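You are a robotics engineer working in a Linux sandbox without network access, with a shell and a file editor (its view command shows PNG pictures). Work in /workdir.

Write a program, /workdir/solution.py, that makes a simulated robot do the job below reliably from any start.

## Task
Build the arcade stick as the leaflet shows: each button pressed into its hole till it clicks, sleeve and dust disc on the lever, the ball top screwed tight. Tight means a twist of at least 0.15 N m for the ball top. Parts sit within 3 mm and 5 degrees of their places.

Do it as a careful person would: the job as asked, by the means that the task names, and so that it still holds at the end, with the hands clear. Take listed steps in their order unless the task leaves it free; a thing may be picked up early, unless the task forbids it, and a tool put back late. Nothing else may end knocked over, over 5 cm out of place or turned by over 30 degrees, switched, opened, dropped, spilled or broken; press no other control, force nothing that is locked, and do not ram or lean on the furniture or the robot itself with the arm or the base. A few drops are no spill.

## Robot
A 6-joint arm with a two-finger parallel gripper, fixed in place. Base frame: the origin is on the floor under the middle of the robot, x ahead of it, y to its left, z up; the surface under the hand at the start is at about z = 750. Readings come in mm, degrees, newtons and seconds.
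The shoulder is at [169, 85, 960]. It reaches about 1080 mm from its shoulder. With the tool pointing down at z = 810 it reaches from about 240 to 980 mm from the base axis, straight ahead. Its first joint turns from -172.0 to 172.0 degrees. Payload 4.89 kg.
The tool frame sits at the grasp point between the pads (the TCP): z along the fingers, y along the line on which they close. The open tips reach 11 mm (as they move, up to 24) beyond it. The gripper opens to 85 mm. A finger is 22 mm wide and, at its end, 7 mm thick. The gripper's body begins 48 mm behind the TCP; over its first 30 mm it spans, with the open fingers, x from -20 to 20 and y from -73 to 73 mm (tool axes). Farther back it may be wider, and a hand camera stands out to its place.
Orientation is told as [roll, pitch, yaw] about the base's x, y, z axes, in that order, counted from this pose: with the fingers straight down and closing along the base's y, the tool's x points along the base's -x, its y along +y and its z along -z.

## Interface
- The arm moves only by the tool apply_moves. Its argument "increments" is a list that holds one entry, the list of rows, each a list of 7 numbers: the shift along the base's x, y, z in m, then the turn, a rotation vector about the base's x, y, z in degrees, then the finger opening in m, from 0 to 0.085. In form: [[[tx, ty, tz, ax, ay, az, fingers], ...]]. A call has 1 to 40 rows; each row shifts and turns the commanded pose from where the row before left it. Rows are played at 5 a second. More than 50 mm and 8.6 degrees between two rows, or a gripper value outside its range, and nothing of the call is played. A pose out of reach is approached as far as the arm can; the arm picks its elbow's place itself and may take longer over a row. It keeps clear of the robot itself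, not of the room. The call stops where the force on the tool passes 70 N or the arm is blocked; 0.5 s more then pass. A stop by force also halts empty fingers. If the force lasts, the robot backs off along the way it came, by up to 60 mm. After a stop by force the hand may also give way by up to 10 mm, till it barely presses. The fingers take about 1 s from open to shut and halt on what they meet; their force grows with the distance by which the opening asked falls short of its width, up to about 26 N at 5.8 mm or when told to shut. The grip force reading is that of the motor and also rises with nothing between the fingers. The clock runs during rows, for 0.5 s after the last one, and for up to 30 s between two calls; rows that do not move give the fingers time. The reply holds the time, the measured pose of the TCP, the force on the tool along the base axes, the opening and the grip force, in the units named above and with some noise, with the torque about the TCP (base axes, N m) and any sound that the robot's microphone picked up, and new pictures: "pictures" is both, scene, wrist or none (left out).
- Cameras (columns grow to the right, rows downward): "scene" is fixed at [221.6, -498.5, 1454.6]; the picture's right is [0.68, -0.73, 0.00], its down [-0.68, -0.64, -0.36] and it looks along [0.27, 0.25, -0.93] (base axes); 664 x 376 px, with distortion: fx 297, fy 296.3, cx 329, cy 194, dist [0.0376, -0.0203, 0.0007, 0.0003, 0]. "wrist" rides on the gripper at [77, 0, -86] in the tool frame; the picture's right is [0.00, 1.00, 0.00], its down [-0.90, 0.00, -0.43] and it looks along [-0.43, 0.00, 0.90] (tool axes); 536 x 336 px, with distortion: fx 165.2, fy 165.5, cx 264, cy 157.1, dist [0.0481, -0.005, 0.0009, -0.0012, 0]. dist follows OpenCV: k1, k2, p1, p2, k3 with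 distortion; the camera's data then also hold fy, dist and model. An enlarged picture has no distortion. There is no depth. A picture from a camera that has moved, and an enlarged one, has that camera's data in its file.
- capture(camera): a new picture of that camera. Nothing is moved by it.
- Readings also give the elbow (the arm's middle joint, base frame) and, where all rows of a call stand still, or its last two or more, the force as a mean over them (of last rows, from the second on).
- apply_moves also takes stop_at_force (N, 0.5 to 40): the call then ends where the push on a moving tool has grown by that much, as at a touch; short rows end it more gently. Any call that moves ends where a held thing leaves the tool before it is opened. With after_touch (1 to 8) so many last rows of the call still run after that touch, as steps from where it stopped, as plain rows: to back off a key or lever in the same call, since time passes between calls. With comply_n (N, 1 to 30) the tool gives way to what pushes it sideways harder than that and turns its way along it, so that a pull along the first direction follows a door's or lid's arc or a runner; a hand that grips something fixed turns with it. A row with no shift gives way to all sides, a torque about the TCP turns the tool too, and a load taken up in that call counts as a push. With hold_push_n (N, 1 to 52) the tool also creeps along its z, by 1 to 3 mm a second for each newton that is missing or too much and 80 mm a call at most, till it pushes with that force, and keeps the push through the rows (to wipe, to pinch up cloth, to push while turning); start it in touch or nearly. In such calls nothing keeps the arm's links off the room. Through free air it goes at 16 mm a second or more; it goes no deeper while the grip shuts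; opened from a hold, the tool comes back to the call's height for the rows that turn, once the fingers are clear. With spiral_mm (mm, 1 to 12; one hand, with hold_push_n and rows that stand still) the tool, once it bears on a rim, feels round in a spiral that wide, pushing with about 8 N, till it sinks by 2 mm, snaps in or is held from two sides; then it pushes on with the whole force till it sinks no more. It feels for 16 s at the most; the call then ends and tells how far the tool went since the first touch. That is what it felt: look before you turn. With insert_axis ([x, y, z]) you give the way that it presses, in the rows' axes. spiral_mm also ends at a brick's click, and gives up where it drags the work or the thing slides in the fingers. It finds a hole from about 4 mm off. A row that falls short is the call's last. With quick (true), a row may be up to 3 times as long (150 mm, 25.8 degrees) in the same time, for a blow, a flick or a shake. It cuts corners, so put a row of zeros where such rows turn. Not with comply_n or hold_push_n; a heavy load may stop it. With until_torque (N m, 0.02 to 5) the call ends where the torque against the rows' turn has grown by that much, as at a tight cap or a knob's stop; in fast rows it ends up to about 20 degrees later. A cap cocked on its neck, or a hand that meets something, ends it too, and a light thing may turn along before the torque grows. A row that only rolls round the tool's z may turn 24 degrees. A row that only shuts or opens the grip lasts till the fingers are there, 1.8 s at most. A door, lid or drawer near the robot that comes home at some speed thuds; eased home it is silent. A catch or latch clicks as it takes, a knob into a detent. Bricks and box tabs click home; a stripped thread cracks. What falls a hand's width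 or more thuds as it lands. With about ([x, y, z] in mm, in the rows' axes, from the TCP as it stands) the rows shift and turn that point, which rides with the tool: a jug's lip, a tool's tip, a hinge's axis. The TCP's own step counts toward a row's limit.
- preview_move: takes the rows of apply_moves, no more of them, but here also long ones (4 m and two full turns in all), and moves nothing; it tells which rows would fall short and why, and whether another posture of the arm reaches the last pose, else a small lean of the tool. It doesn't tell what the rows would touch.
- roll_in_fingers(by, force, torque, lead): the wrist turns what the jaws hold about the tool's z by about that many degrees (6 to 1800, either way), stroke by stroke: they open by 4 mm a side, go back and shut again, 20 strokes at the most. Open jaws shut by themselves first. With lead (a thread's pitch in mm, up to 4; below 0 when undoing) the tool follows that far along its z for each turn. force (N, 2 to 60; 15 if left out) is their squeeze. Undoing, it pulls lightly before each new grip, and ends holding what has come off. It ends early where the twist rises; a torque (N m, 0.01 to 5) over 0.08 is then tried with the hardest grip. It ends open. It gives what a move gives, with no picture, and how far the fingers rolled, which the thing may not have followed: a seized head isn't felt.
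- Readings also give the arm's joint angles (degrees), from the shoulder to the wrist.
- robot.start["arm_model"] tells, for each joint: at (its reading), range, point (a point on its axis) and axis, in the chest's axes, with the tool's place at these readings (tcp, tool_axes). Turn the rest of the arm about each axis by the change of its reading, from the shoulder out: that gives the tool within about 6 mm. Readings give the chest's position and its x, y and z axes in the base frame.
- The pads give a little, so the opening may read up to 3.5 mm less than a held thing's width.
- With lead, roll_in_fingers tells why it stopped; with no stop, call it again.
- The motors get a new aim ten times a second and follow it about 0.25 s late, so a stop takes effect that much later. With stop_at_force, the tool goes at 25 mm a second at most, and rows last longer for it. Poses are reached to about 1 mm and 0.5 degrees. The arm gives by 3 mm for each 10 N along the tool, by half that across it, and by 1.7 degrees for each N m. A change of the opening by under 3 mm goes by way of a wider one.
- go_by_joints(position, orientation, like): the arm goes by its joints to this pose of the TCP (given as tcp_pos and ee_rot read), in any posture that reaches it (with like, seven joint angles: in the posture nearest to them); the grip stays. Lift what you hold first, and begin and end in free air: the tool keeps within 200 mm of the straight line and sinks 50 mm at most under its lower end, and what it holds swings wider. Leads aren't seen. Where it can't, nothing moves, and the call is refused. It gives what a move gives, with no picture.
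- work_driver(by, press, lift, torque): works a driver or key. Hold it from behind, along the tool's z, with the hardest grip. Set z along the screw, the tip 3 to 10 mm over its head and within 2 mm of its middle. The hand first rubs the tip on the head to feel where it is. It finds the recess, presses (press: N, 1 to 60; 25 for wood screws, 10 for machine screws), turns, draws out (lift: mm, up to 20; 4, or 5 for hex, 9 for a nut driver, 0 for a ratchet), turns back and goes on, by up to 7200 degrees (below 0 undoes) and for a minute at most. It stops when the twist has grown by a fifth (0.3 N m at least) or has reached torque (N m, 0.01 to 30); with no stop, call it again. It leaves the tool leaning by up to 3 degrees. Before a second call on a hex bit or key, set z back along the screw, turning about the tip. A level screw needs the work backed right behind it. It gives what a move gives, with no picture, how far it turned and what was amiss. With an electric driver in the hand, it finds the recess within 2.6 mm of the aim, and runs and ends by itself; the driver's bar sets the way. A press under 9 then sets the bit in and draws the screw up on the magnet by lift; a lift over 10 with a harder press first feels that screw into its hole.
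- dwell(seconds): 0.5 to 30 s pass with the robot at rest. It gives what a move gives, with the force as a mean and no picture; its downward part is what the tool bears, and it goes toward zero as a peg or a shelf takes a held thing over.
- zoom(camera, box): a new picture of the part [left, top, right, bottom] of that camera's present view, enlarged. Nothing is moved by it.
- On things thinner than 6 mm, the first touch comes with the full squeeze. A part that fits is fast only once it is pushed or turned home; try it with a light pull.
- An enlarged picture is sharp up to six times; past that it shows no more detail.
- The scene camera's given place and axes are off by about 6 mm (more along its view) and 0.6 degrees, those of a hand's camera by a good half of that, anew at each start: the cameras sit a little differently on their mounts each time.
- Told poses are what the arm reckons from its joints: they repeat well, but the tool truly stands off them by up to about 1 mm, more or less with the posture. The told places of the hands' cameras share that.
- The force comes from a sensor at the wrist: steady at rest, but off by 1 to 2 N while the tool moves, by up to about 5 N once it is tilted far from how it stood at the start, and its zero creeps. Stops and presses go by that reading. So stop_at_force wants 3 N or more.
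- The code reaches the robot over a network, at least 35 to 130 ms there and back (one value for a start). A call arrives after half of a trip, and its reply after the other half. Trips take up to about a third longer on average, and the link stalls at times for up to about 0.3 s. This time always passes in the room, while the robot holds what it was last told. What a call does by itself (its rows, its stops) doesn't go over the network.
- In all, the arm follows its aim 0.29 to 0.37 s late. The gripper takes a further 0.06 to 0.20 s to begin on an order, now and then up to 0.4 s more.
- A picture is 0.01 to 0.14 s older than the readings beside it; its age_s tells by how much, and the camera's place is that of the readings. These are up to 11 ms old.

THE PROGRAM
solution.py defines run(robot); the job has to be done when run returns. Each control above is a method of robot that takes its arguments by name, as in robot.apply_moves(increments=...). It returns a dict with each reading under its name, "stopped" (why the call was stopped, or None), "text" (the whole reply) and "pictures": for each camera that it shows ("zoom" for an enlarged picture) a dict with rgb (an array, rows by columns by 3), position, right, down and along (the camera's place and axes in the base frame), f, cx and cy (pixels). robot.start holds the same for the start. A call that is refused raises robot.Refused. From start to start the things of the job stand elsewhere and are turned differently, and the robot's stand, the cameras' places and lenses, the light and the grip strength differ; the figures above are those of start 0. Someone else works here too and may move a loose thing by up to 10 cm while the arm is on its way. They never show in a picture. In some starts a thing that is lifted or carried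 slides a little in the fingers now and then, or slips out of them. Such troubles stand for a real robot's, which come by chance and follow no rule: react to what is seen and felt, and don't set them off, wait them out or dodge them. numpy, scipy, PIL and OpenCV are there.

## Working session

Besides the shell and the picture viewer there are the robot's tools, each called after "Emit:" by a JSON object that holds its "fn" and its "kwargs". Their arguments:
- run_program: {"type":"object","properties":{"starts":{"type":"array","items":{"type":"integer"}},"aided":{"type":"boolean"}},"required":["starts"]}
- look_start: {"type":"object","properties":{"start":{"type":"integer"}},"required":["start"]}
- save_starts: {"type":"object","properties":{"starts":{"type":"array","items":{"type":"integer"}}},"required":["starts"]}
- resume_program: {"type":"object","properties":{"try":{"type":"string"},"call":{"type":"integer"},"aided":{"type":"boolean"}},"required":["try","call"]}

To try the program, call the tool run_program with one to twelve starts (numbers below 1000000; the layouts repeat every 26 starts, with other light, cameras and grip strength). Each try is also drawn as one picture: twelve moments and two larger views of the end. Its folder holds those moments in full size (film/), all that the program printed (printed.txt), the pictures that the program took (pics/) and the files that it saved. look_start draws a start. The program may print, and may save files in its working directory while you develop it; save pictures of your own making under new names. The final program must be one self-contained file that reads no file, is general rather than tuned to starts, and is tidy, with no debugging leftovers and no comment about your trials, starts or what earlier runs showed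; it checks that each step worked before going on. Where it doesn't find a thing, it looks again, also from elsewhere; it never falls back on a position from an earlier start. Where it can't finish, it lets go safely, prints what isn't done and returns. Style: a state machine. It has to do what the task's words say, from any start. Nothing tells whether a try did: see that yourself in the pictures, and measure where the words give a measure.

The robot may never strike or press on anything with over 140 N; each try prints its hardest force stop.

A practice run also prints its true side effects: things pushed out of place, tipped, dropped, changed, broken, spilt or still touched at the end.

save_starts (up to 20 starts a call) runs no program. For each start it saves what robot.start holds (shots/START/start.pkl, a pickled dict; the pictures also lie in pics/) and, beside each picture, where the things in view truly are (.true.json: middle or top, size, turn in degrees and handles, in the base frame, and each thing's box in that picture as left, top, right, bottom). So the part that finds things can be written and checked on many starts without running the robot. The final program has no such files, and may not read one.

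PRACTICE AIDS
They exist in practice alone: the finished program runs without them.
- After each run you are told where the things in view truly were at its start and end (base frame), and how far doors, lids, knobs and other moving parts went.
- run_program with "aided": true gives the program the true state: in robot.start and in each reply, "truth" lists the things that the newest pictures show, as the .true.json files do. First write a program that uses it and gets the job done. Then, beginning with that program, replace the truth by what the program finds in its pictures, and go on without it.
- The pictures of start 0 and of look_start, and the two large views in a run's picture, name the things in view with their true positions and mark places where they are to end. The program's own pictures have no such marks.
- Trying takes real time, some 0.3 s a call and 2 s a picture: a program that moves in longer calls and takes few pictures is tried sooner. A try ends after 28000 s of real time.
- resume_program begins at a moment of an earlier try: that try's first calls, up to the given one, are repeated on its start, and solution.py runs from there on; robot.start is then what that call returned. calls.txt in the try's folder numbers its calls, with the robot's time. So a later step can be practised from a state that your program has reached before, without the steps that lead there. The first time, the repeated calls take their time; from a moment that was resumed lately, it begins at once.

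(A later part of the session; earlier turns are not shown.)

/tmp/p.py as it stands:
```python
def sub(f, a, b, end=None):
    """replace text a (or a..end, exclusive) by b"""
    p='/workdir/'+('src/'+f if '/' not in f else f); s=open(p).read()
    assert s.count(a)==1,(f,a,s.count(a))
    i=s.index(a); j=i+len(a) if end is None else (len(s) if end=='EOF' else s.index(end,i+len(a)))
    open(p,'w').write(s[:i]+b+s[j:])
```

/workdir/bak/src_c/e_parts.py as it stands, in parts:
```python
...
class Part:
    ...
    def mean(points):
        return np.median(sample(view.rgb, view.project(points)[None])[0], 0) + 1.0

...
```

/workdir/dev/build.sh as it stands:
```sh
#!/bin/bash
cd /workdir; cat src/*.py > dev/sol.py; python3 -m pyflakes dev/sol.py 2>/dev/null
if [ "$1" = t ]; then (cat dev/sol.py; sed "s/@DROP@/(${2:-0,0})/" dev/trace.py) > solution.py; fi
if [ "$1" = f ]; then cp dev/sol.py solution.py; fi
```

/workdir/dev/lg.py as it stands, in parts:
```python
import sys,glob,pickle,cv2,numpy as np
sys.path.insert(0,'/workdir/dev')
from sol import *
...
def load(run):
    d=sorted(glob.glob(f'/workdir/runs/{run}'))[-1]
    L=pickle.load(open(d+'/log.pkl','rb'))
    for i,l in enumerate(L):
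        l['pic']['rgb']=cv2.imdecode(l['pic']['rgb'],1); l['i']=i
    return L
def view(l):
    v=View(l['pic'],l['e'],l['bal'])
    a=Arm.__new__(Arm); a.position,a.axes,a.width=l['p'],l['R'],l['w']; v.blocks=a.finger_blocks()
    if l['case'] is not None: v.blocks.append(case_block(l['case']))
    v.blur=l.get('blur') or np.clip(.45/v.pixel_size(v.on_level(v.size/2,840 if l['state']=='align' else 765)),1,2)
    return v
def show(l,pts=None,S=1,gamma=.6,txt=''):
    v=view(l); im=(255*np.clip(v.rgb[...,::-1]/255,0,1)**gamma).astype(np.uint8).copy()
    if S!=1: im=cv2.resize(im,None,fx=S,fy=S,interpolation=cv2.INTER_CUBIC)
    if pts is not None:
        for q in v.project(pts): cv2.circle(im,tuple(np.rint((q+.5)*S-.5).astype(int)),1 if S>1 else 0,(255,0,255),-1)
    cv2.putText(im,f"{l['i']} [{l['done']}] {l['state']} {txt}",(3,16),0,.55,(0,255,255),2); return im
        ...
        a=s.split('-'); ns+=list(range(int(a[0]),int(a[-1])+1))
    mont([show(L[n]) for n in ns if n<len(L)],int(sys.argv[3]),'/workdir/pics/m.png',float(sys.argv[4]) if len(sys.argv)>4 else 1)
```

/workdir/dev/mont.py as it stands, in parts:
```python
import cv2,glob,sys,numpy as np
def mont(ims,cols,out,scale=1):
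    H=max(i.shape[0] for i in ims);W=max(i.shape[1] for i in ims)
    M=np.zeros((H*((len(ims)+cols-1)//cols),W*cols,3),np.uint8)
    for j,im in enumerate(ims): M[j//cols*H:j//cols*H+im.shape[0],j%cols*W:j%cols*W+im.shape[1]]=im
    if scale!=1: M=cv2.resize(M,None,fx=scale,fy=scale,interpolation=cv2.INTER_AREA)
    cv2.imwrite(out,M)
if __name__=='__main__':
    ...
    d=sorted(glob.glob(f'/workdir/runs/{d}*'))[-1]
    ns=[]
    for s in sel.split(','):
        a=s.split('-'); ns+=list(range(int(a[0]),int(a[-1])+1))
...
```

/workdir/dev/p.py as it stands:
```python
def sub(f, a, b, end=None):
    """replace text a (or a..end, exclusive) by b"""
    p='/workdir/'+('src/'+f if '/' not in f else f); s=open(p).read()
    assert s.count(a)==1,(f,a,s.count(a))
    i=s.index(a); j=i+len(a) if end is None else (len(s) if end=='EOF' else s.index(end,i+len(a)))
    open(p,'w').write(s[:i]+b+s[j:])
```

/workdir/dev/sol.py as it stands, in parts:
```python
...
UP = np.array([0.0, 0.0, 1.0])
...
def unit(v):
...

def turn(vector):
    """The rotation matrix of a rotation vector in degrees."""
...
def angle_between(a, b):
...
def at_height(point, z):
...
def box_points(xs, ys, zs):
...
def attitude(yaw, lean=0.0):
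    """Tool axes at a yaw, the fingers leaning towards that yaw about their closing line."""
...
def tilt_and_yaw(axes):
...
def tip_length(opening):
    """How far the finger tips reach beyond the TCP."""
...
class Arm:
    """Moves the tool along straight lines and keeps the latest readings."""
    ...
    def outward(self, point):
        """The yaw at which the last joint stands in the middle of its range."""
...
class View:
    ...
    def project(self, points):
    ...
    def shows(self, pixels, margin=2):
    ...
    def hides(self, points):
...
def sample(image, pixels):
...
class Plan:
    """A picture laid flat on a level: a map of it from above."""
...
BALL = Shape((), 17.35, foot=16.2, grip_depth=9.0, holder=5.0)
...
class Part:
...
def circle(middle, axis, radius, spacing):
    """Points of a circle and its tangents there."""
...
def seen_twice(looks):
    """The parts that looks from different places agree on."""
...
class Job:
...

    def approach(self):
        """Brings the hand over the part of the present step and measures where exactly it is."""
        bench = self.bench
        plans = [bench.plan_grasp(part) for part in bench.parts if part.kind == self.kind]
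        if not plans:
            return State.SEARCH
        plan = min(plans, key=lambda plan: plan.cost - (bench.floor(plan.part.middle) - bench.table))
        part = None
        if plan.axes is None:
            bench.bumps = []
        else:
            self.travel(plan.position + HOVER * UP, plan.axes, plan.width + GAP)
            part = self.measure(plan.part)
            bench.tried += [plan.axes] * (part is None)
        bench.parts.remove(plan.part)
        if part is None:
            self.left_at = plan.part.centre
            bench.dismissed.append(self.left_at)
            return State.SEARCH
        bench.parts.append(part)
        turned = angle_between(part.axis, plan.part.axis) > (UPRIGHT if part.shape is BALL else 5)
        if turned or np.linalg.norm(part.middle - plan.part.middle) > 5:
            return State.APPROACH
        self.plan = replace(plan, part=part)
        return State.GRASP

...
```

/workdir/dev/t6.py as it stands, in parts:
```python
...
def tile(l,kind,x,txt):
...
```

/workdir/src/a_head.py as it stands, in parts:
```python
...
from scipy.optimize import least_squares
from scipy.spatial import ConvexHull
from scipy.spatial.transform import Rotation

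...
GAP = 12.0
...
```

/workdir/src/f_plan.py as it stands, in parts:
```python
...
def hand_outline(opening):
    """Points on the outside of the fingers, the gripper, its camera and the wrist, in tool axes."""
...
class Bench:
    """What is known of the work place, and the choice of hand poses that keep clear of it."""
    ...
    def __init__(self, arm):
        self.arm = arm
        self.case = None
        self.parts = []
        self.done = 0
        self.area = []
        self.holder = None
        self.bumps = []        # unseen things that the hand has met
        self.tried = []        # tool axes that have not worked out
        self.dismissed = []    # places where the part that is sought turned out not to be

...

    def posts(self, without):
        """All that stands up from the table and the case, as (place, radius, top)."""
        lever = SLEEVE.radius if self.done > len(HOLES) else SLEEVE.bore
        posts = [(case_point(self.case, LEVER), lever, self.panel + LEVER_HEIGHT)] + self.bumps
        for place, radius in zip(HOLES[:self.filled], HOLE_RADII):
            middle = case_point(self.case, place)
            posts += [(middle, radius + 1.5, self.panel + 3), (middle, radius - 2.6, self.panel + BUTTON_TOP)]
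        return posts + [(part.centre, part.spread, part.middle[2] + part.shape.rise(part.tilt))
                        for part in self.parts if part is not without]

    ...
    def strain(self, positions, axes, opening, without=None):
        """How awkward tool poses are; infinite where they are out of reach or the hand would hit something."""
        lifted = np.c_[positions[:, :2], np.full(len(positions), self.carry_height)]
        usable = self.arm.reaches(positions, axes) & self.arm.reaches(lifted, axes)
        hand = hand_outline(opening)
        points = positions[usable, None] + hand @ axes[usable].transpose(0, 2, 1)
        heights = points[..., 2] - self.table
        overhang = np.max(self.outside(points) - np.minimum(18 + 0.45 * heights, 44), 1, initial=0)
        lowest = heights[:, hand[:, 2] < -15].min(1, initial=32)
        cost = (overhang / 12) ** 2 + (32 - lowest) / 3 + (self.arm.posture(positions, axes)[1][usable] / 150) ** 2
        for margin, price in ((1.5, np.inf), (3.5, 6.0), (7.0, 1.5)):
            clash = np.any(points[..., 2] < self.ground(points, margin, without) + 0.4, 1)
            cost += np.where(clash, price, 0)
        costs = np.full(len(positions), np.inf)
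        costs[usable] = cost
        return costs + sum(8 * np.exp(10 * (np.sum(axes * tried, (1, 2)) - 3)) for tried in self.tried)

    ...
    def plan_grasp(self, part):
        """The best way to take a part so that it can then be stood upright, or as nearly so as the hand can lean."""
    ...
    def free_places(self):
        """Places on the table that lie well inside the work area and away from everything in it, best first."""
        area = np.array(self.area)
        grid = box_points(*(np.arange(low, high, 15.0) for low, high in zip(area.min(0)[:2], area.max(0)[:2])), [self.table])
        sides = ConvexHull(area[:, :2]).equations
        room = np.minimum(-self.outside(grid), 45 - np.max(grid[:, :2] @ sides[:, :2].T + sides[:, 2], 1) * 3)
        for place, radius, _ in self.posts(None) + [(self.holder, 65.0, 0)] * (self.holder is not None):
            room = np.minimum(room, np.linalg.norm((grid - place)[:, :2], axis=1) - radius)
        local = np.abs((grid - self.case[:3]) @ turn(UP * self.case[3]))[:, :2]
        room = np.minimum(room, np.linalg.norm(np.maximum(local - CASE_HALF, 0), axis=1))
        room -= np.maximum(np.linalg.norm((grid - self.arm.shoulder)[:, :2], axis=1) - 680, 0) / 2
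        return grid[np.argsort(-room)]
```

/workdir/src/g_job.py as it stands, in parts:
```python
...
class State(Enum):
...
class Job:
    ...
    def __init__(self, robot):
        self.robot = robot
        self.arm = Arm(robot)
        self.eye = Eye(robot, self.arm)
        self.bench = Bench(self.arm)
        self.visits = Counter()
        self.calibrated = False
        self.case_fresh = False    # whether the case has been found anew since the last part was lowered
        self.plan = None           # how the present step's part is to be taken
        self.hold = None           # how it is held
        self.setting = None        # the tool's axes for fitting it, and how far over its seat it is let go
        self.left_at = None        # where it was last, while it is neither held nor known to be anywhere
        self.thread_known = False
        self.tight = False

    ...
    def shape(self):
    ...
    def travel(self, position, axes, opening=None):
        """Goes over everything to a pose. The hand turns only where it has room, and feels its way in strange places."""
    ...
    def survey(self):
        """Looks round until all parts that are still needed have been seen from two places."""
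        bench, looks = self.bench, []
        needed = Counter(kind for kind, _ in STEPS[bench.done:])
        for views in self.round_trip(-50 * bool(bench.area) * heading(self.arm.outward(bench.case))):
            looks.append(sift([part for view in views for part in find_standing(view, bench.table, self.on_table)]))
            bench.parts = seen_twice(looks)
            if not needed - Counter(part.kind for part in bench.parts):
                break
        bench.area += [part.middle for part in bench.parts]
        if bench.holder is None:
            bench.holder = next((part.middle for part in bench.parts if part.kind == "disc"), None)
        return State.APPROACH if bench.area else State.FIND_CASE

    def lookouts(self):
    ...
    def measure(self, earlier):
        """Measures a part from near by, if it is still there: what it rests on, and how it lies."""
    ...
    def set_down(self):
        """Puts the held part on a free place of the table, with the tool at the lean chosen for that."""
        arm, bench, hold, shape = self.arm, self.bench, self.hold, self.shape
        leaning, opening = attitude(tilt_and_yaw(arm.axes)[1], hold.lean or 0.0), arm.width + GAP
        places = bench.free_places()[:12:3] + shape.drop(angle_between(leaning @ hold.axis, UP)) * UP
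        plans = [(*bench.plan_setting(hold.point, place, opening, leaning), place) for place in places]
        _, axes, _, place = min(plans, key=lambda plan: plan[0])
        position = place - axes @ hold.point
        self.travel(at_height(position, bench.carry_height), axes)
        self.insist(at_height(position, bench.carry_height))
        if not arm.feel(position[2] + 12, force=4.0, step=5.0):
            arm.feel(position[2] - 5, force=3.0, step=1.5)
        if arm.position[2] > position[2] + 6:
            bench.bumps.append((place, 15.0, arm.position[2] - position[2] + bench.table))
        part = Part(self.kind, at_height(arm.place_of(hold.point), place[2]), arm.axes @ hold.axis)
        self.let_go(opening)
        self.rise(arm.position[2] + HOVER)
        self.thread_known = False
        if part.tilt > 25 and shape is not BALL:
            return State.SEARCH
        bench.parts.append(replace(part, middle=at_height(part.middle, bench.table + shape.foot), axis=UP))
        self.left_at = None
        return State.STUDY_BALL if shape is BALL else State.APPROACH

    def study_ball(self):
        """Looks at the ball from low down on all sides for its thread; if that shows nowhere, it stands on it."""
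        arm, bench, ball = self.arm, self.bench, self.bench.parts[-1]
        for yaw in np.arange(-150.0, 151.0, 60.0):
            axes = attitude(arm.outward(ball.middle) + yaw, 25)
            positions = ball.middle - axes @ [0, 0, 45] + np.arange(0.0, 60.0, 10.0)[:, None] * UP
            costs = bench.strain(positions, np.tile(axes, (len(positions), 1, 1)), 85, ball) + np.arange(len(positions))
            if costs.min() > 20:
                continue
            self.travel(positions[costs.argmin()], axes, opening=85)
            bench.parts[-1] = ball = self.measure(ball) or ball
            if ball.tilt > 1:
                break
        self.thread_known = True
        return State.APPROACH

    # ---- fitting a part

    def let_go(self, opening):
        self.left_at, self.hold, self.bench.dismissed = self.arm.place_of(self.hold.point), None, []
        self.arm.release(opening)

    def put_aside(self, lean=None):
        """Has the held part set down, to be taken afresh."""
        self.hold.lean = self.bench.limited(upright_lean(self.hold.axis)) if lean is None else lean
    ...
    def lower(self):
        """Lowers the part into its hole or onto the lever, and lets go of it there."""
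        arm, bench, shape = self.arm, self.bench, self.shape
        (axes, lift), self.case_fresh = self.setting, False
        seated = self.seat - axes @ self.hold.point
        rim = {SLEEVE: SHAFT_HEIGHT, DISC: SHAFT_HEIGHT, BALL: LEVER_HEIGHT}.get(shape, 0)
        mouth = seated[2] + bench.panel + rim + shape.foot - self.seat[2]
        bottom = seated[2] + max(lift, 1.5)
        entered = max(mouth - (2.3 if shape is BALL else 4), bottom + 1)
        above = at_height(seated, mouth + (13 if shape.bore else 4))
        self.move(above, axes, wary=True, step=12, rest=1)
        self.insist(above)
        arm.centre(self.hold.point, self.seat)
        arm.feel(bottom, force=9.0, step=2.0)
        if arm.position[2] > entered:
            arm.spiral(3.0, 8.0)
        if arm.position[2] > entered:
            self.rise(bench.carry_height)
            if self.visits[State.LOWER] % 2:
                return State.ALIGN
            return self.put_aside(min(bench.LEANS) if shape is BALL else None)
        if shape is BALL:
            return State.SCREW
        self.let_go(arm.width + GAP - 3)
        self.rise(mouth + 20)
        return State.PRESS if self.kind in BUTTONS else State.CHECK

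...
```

```bash
cd /workdir && cat > /tmp/m2.py <<'EOF'
import sys; sys.path.insert(0,'/workdir/dev')
from lg import *
ims=[]
for s,b in ((65,(731,310)),(66,(854.5,-98)),(79,(150,-755.8)),(71,(707.3,100.8)),(72,(589,-656)),(77,(764,219))):
    L=load(f'023_start{s}')
    c=np.r_[b,750.]
    sv=[l for l in L if l['state']=='survey']
    P=[]
    for l in sv:
        v=view(l)
        if v.shows(v.project(c),30) and not v.hides(c[None])[0]:
            p=Plan(v,750.,c,90,0.8); g=p.rgb.mean(2); ok=p.seen&~v.hides(p.points.reshape(-1,3)).reshape(g.shape)
            P.append(np.where(ok,g/np.percentile(g[ok],70),0))
    m=np.max(P,0)
    a=[l for l in L if l['state']=='approach' and l['done']==12][0]; v=view(a); p=Plan(v,750.,c,90,0.8); g=p.rgb.mean(2)*p.seen
    g=g/np.percentile(g[p.seen],70)
    for x,t in((m,f'{s} max of {len(P)}'),(g,'approach')):
        im=cv2.applyColorMap((np.clip(x/1.25,0,1)*255).astype(np.uint8),cv2.COLORMAP_JET); cv2.putText(im,t,(3,16),0,.5,(255,255,255),1); ims.append(im)
mont(ims,4,'/workdir/pics/m.png',1.2)
EOF
python3 /tmp/m2.py
```

```text
(no output)
```

View /workdir/pics/m.png

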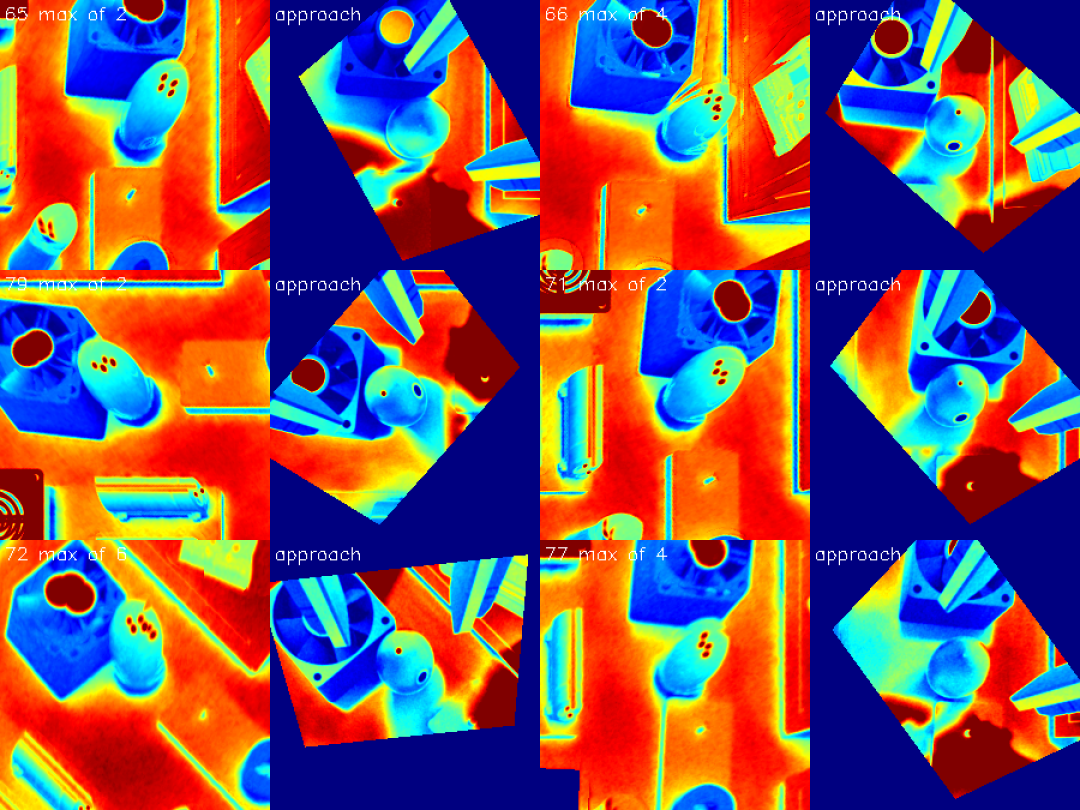

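```bash
cd /workdir && cat > /tmp/e2.py <<'EOF'
import sys
sys.path.insert(0,'/workdir/dev')
from p import sub
sub('a_head.py','import ConvexHull\n','import ConvexHull, KDTree\n')
sub('f_plan.py','''        self.bumps = [] ''','''        self.clutter = KDTree(np.zeros((0, 2)))
        self.bumps = [] ''')
sub('f_plan.py','''    def posts(self, without):''','''    def table_grid(self, margin, spacing):
        """Places on the table round the parts."""
        spans = zip(np.min(self.area, 0)[:2] - margin, np.max(self.area, 0)[:2] + margin)
        return box_points(*(np.arange(low, high, spacing) for low, high in spans), [self.table])

    def note_clutter(self, views):
        """Notes where the table looks dark in all pictures: things lie there that don't belong to the kit."""
        grid = self.table_grid(100, 5.0)
        brightest = np.zeros(len(grid))
        for view in views:
            view.blocks += [(part.centre, np.eye(3), np.full(3, part.spread)) for part in self.parts]
            seen = view.shows(view.project(grid)) & ~view.hides(grid)
            light = sample(view.rgb.max(2), view.project(grid.reshape(-1, 1, 3)[:32000]))[:, 0] + 1
            brightest = np.maximum(brightest, seen * light / np.percentile(view.rgb.max(2), 60))
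        self.clutter = KDTree(grid[(brightest > 0) & (brightest < 0.35), :2])

    def posts(self, without):''')
sub('f_plan.py','''        for margin, price in ((1.5''','''        gaps = np.full(heights.shape, np.inf)
        gaps[heights < 30] = self.clutter.query(points[heights < 30, :2], distance_upper_bound=14)[0]
        cost += 2.5 * np.maximum(14 - gaps.min(1), 0)
        for margin, price in ((1.5''')
sub('f_plan.py','''        area = np.array(self.area)
        grid = box_points(*(np.arange(low, high, 15.0) for low, high in zip(area.min(0)[:2], area.max(0)[:2])), [self.table])
        sides = ConvexHull(area[:, :2]).equations
''','''        grid = self.table_grid(0, 15.0)
        sides = ConvexHull(np.array(self.area)[:, :2]).equations
''')
EOF
python3 /tmp/e2.py; dev/build.sh; cat > dev/t11.py <<'EOF'
import sys,time; sys.path.insert(0,'/workdir/dev')
from lg import *
ims=[]
for s in sys.argv[1].split(','):
    L=load(f'023_start{s}')
    st=pickle.load(open(glob.glob(f'/workdir/shots/{int(s)%26}/start.pkl')[0],'rb'))
    class R: start=st
    b=Bench(Arm(R))
    sv=[l for l in L if l['state']=='survey']; a=[l for l in L if l['state']=='approach'][0]
    b.case=a['case']; b.parts=[Part(*q) for q in a['parts']]; b.area=[p.middle for p in b.parts]
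    t=time.time(); b.note_clutter([view(l) for l in sv]); print(s,len(b.table_grid(100,5.)),b.clutter.n,round(time.time()-t,2),end=' ')
    g=[l for l in L if l['state']=='approach' and l['done']==12][:2][-1]
    ball=[Part(*q) for q in g['parts'] if q[0]=='ball'][0]
    if np.linalg.norm(ball.middle-[p for p in b.parts if p.kind=='ball'][0].middle)>20: ball=[p for p in b.parts if p.kind=='ball'][0]
    extra=[]
    for p in b.parts:
        c=b.plan_grasp(p).cost; k=b.clutter; b.clutter=KDTree(np.zeros((0,2))); extra.append(round(c-b.plan_grasp(p).cost,1)); b.clutter=k
    b.parts=[ball]; b.done=12; pl=b.plan_grasp(ball); print(round(pl.cost,1),tilt_and_yaw(pl.axes)[1].round(),[e for e in extra if e])
    l=[l for l in L if l['state']=='approach' and l['done']==12][0]
    H=hand_outline(pl.width+GAP); H=H[H[:,2]>tip_length(pl.width+GAP)-1]; P=pl.position+H@pl.axes.T
    im=show(l,np.c_[b.clutter.data,np.full(b.clutter.n,750)],txt=s); v=view(l)
    for q in v.project(P): cv2.circle(im,tuple(np.rint(q).astype(int)),3,(0,255,0),-1)
    for q in v.project(np.c_[P[:,:2],np.full(len(P),775)]): cv2.circle(im,tuple(np.rint(q).astype(int)),2,(0,255,255),-1)
    for q in v.project(np.c_[b.clutter.data,np.full(b.clutter.n,750)]): cv2.circle(im,tuple(np.rint(np.clip(q,-1e4,1e4)).astype(int)),2,(255,0,255),-1)
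    ims.append(im)
mont(ims,3,'/workdir/pics/m.png',.8)
EOF
python3 dev/t11.py 65,66,79,71,72,77,58,61,64
```

```text
65 14790 307 1.03 4.2 -90.0 [np.float64(15.7), np.float64(2.0)]
66 10854 402 0.47 51.0 -93.0 [np.float64(9.5), np.float64(1.8)]
79 13920 357 0.54 45.3 168.0 [np.float64(6.4), np.float64(0.1), np.float64(2.6)]
71 9685 308 0.42 45.2 -101.0 [np.float64(9.4), np.float64(0.1), np.float64(2.7)]
72 13266 264 0.57 46.3 -151.0 [np.float64(2.1)]
77 13066 187 0.53 3.7 -66.0 [np.float64(9.3), np.float64(2.2)]
58 12078 223 0.5 1.5 -18.0 [np.float64(14.0), np.float64(2.5)]
61 13843 129 0.52 0.0 -84.0 [np.float64(14.3), np.float64(1.3)]
64 11645 233 0.33 0.4 -36.0 [np.float64(12.2)]
```

View /workdir/pics/m.png

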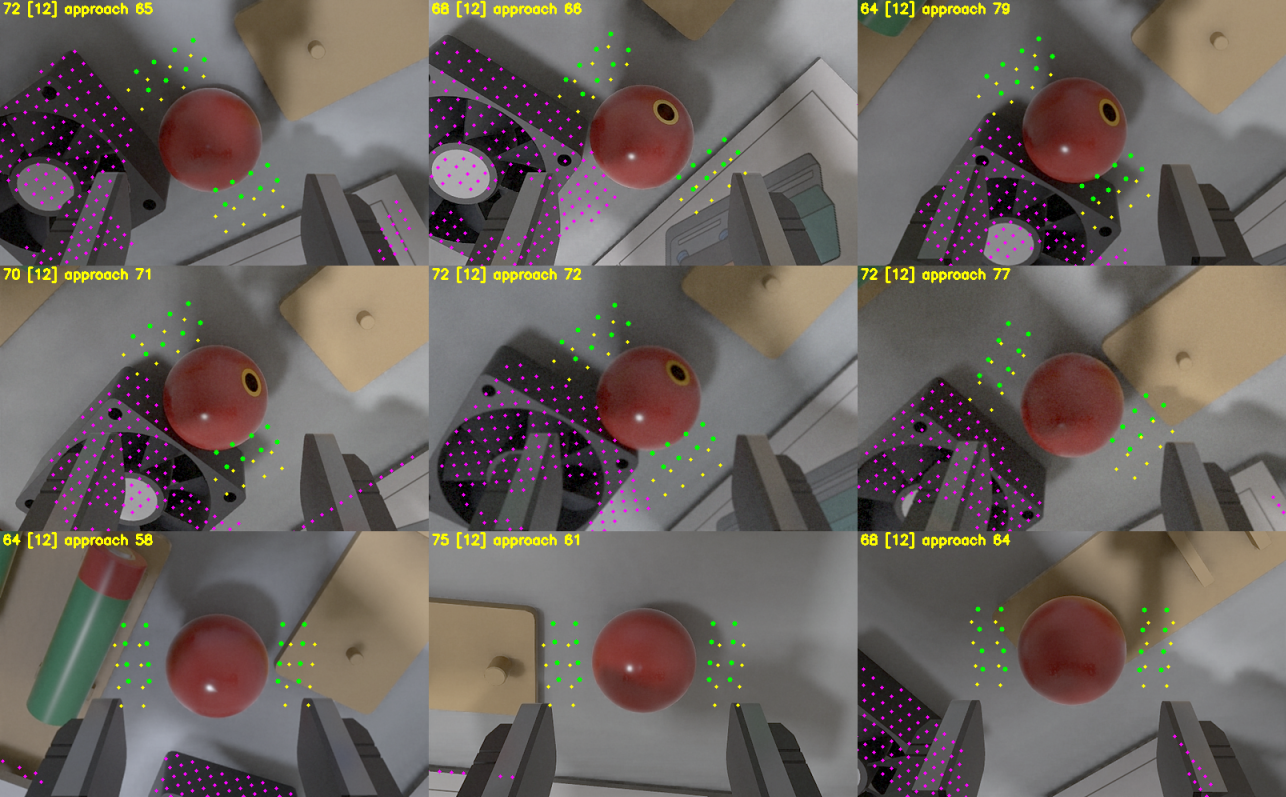

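```bash
cd /workdir && cat > /tmp/e3.py <<'EOF'
import sys
sys.path.insert(0,'/workdir/dev')
from p import sub
sub('f_plan.py','''        """Notes where the table looks dark''','''        """Notes where all pictures show something dark on the table: things that don't belong to the kit."""
        grid = self.table_grid(100, 5.0)
        brightest = np.zeros(len(grid))
        for view in views:
            light = view.rgb.max(2) / np.percentile(view.rgb.max(2), 60) + 0.01
            for points in (grid, grid + 22 * UP):
                pixels, sights = view.project(points), unit(points - view.place)
                seen = view.shows(pixels) & ~view.hides(points)
                for part in self.parts:
                    seen &= np.linalg.norm(np.cross(part.centre - view.place, sights), axis=1) > 21
                columns, rows = np.rint(pixels[seen]).astype(int).T
                brightest[seen] = np.maximum(brightest[seen], light[rows, columns])
        self.clutter = KDTree(grid[(brightest > 0) & (brightest < 0.45), :2])

''',end='    def posts(self')
EOF
python3 /tmp/e3.py; dev/build.sh; python3 dev/t11.py 65,66,79,71,72,77,58,61,64
```

```text
65 14790 238 0.83 5.2 -108.0 [np.float64(6.9)]
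66 10854 192 0.4 51.9 -111.0 [np.float64(0.2), np.float64(0.1), np.float64(1.8)]
79 13920 206 0.45 54.0 -174.0 [np.float64(0.1), np.float64(9.4)]
71 9685 153 0.39 51.1 -83.0 [np.float64(7.2)]
72 13266 139 0.51 47.5 -133.0 [np.float64(2.1)]
77 13066 140 0.46 3.7 -66.0 [np.float64(2.2)]
58 12078 147 0.44 2.7 -36.0 [np.float64(0.6), np.float64(1.2)]
61 13843 52 0.45 0.0 -102.0 [np.float64(0.1), np.float64(0.1)]
64 11645 156 0.27 2.0 12.0 [np.float64(0.1), np.float64(16.6)]
```

View /workdir/pics/m.png

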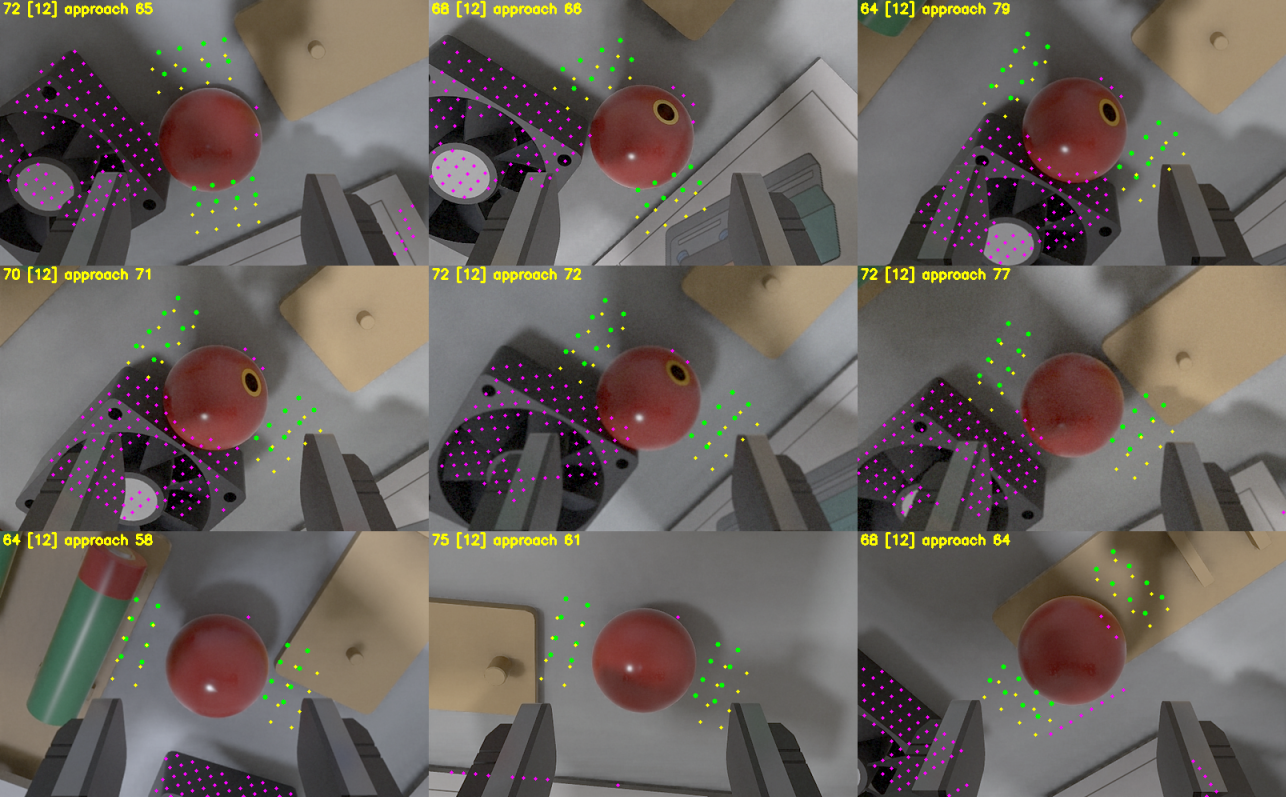

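```bash
cd /workdir && cat > /tmp/e4.py <<'EOF'
import sys
sys.path.insert(0,'/workdir/dev')
from p import sub
sub('f_plan.py','''        self.clutter = KDTree(grid[(brightest > 0) & (brightest < 0.45), :2])
''','''        dark = grid[(brightest > 0) & (brightest < 0.45), :2]
        self.clutter = KDTree(dark[KDTree(dark).query_ball_point(dark, 11.5, return_length=True) > 10])
''')
sub('g_job.py','''        bench, looks = self.bench, []
''','''        bench, looks, pictures = self.bench, [], []
''')
sub('g_job.py','''            bench.parts = seen_twice(looks)
''','''            pictures += views
            bench.parts = seen_twice(looks)
''')
sub('g_job.py','''        if bench.holder is None:
            bench.holder = next((part.middle for part in bench.parts if part.kind == "disc"), None)
        return State.APPROACH if bench.area else State.FIND_CASE
''','''        if not bench.area:
            return State.FIND_CASE
        if bench.holder is None:
            bench.holder = next((part.middle for part in bench.parts if part.kind == "disc"), None)
        bench.note_clutter(pictures)
        return State.APPROACH
''')
sub('g_job.py','''        self.thread_known = False
        if part.tilt > 25 and shape is not BALL:''','''        if part.tilt > 25 and shape is not BALL:
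            return State.SEARCH
        axis = part.axis if shape is BALL and self.thread_known else UP
        bench.parts.append(Part(self.kind, at_height(part.middle, bench.table + shape.foot), axis))
        self.left_at = None
        return State.STUDY_BALL if shape is BALL else State.APPROACH

    def study_ball(self):
        """Looks for the ball's thread from low down on all sides. Where it doesn't show, it points downwards."""
        arm, bench, released = self.arm, self.bench, self.bench.parts[-1]
        bench.parts[-1] = ball = replace(released, axis=UP)
        for yaw in np.arange(-150.0, 151.0, 60.0):
            axes = attitude(arm.outward(ball.middle) + yaw, 25)
            positions = ball.middle - axes @ [0, 0, 45] + np.arange(0.0, 60.0, 10.0)[:, None] * UP
            costs = bench.strain(positions, np.tile(axes, (len(positions), 1, 1)), 85, ball) + np.arange(len(positions))
            if costs.min() > 20:
                continue
            self.travel(positions[costs.argmin()], axes, opening=85)
            bench.parts[-1] = ball = self.measure(ball) or ball
            if ball.tilt > 1:
                return State.APPROACH
        rolled = turn(np.degrees(np.cross(UP, ball.middle - released.middle) / BALL.radius)) @ released.axis
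        if released.tilt > 25 and 25 < angle_between(rolled, UP) < 70:
            ball.axis = rolled
        self.thread_known = True
        return State.APPROACH

''',end='    # ---- fitting a part')
sub('g_job.py','''            return self.put_aside(min(bench.LEANS) if shape is BALL else None)''','''            self.thread_known = False
            return self.put_aside(min(bench.LEANS) if shape is BALL else None)''')
EOF
python3 /tmp/e4.py; dev/build.sh; python3 dev/t11.py 65,66,79,71,72,77,58,61,64; python3 -c "
import numpy as np
from scipy.spatial import KDTree
d=np.zeros((0,2)); print(d[KDTree(d).query_ball_point(d,11.5,return_length=True)>10].shape, KDTree(d).query(np.zeros((3,2)),distance_upper_bound=14)[0], KDTree(np.ones((4,2))).query(np.zeros((0,2)),distance_upper_bound=14)[0])"
grep -h "measure ball" runs/023_start{65,66,71,79}/printed.txt | grep -v t0b0 | cut -c15-70 | paste - - - | head -20;  for s in 65 66 71 79; do grep -h "up-lean\|  at \|study_ball" runs/023_start$s/printed.txt | tail -14 | cut -c1-90; done | head -60
```

```text
65 14790 167 0.81 4.2 -90.0 [np.float64(2.3)]
66 10854 126 0.4 51.0 -93.0 [np.float64(1.8)]
79 13920 110 0.45 49.2 180.0 [np.float64(5.7)]
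71 9685 112 0.37 48.9 -89.0 [np.float64(6.3)]
72 13266 89 0.5 46.3 -151.0 [np.float64(2.1)]
77 13066 94 0.45 3.7 -66.0 [np.float64(2.2)]
58 12078 96 0.43 1.5 -18.0 [np.float64(0.2)]
61 13843 6 0.45 0.0 -84.0 [np.float64(0.1)]
64 11645 79 0.27 0.4 -36.0 []
(0, 2) [inf inf inf] []
ball[571.5 387.7 766.1]t64b-86s0.72	ball[571.  389.2 765.9]t64b-86s0.98	ball[854.3 -97.7 766. ]t116b-81s0.91
ball[854.5 -98.2 766.1]t116b-80s0.77	ball[854.5 -97.7 766. ]t116b-81s0.84	ball[854.3 -97.7 766. ]t116b-80s0.72
ball[854.7 -96.7 766. ]t116b-80s0.74	ball[744.5 147.2 766. ]t114b-65s0.99	ball[744.1 149.4 766.1]t114b-65s0.73
ball[755.4 146.2 766. ]t62b-100s0.96	ball[755.4 148.7 765.9]t62b-100s0.99	ball[707.6 100.6 766.3]t113b-95s0.93
ball[707.2 100.8 766.4]t115b-93s0.60	ball[707.2 100.7 766.3]t113b-94s0.92	ball[707.1 101.8 766.2]t113b-94s0.73
ball[623.  343.2 766.2]t65b-91s0.82	ball[622.7 344.9 766.1]t65b-91s0.94	ball[ 150.  -755.8  765.8]t113b174s0.94
ball[ 150.3 -755.8  765.9]t115b174s0.69	ball[ 151.1 -755.6  765.7]t115b174s0.74	ball[ 149.7 -755.9  765.8]t113b173s0.94
ball[ 149.8 -755.4  765.8]t113b173s0.91	ball[ 394.4 -681.6  765.8]t66b-137s0.90	ball[ 395.4 -680.6  765.7]t66b-137s1.00
    hold [-5.8  0.  16. ] up-lean -36 None w 32.9 
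    hold [-6.2  1.5 15.3] up-lean -36 None w 32.9 [yaw-46lean-36, 7.64]
    hold [-0.  -0.  19.3] up-lean 0 None w 13.1 
    hold [-0.3  0.  19.3] up-lean 0 None w 13.1 [yaw36lean0, 0.00]
    hold [-0.5 -0.  17.1] up-lean 0 None w 38.0 
    hold [-0.4  0.7 16.9] up-lean 0 None w 38.0 [yaw-0lean0, 4.68]
    hold [ 0.2  0.  14.1] up-lean -0 -0.0 w 34.4 
    at [569.8 387.4 824.6] yaw-79lean0
[12] study_ball #386 t=697 pic=75
    hold [-2.3  0.  14.8] up-lean -49 -49.44646021232677 w 34.4 
    at [571.5 396.6 820.7] yaw84lean-49
[12] study_ball #411 t=755 pic=78
    hold [ 0.2  0.  13.8] up-lean 0 None w 33.6 
    hold [ 0.6 -0.9 13.4] up-lean 0 None w 33.6 [yaw72lean0, 0.00]
    hold [-0.3 -0.  19.5] up-lean 0 None w 12.9 [yaw6lean0, 0.00]
    hold [ 0.4  0.  17.4] up-lean -0 None w 36.8 
    hold [ 0.2  0.  17.1] up-lean -0 None w 36.8 [yaw-12lean-0, 4.52]
    hold [-4.5  0.  14.1] up-lean -135 -50.0 w 34.3 
    at [742.6 165.4 823. ] yaw71lean-50
[12] study_ball #384 t=728 pic=73
    hold [-0.4  0.  15.8] up-lean -78 -50.0 w 33.6 
    at [758.1 169.2 821.6] yaw74lean-50
[12] study_ball #409 t=794 pic=76
    hold [-2.2  0.  14.4] up-lean -47 -47.0880498459905 w 34.3 
    at [741.5 165.8 822. ] yaw80lean-47
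[12] study_ball #435 t=858 pic=79
    hold [ 0.1 -0.  14.5] up-lean 0 None w 34.3 
    hold [ 0.  -0.2 14.2] up-lean 0 None w 34.3 [yaw6lean0, 0.00]
    hold [ 0.1 -0.  15.4] up-lean 0 None w 32.9 
    hold [-0.5  0.7 15.3] up-lean 0 None w 32.9 [yaw74lean0, 9.20]
    hold [ 1.2  0.  19.2] up-lean 8 None w 12.6 
    hold [ 0.   0.5 20. ] up-lean 8 None w 12.6 [yaw0lean8, 0.00]
    hold [ 1.1  0.  17.3] up-lean 8 None w 37.7 
    hold [ 1.   0.5 17.1] up-lean 8 None w 37.7 [yaw-6lean8, 5.92]
    hold [ 6.5  0.  16.7] up-lean -123 -50.0 w 34.4 
    at [627.4 356.2 819.1] yaw69lean-50
[12] study_ball #390 t=703 pic=74
    hold [-1.8 -0.  14.9] up-lean -50 -49.69198976182987 w 34.4 
    at [636.9 410.5 820.5] yaw89lean-50
[12] study_ball #420 t=770 pic=77
    hold [ 0.1 -0.  14.4] up-lean -0 None w 34.4 
    hold [-0.2  0.7 14. ] up-lean -0 None w 34.4 [yaw24lean-0, 0.00]
    hold [ 2.5  0.  15.5] up-lean 15 None w 32.8 
    hold [ 2.8 -0.3 15.4] up-lean 15 None w 32.8 [yaw-28lean15, 9.93]
    hold [ 0.  -0.  19.4] up-lean -0 None w 13.3 
    hold [ 0.1 -1.  19.5] up-lean -0 None w 13.3 [yaw-78lean-0, 0.00]
    hold [ 1.5 -0.  17.8] up-lean 8 None w 37.6 
    hold [ 1.3 -0.7 17.7] up-lean 8 None w 37.6 [yaw-96lean8, 5.32]
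    hold [-6.6 -0.  16.4] up-lean 114 36.0 w 34.5 
    at [ 398.  -672.1  822. ] yaw-120lean36
[12] study_ball #386 t=718 pic=69
    hold [-2.7  0.  15. ] up-lean -51 -50.0 w 34.5 
    at [ 400.3 -684.   822.2] yaw3lean-50
[12] study_ball #411 t=779 pic=72
    hold [-0.3  0.  13.5] up-lean 0 None w 33.5 
    hold [-0.6 -0.8 13.5] up-lean 0 None w 33.5 [yaw-78lean0, 0.00]
```

```bash
cd /workdir && sed -i 's/query_ball_point(dark, 11.5, return_length=True) > 10/query_ball_point(dark, 7.5, return_length=True) > 3/' src/f_plan.py && dev/build.sh t && python3 dev/t11.py 65,66,79,71,72,64
```

```text
65 14790 212 0.75 4.2 -90.0 [np.float64(2.3)]
66 10854 161 0.38 51.0 -93.0 [np.float64(1.8)]
79 13920 180 0.44 50.8 -168.0 [np.float64(6.3)]
71 9685 144 0.36 50.2 -83.0 [np.float64(7.0)]
72 13266 127 0.5 47.5 -133.0 [np.float64(2.1)]
64 11645 123 0.27 0.4 -36.0 []
```

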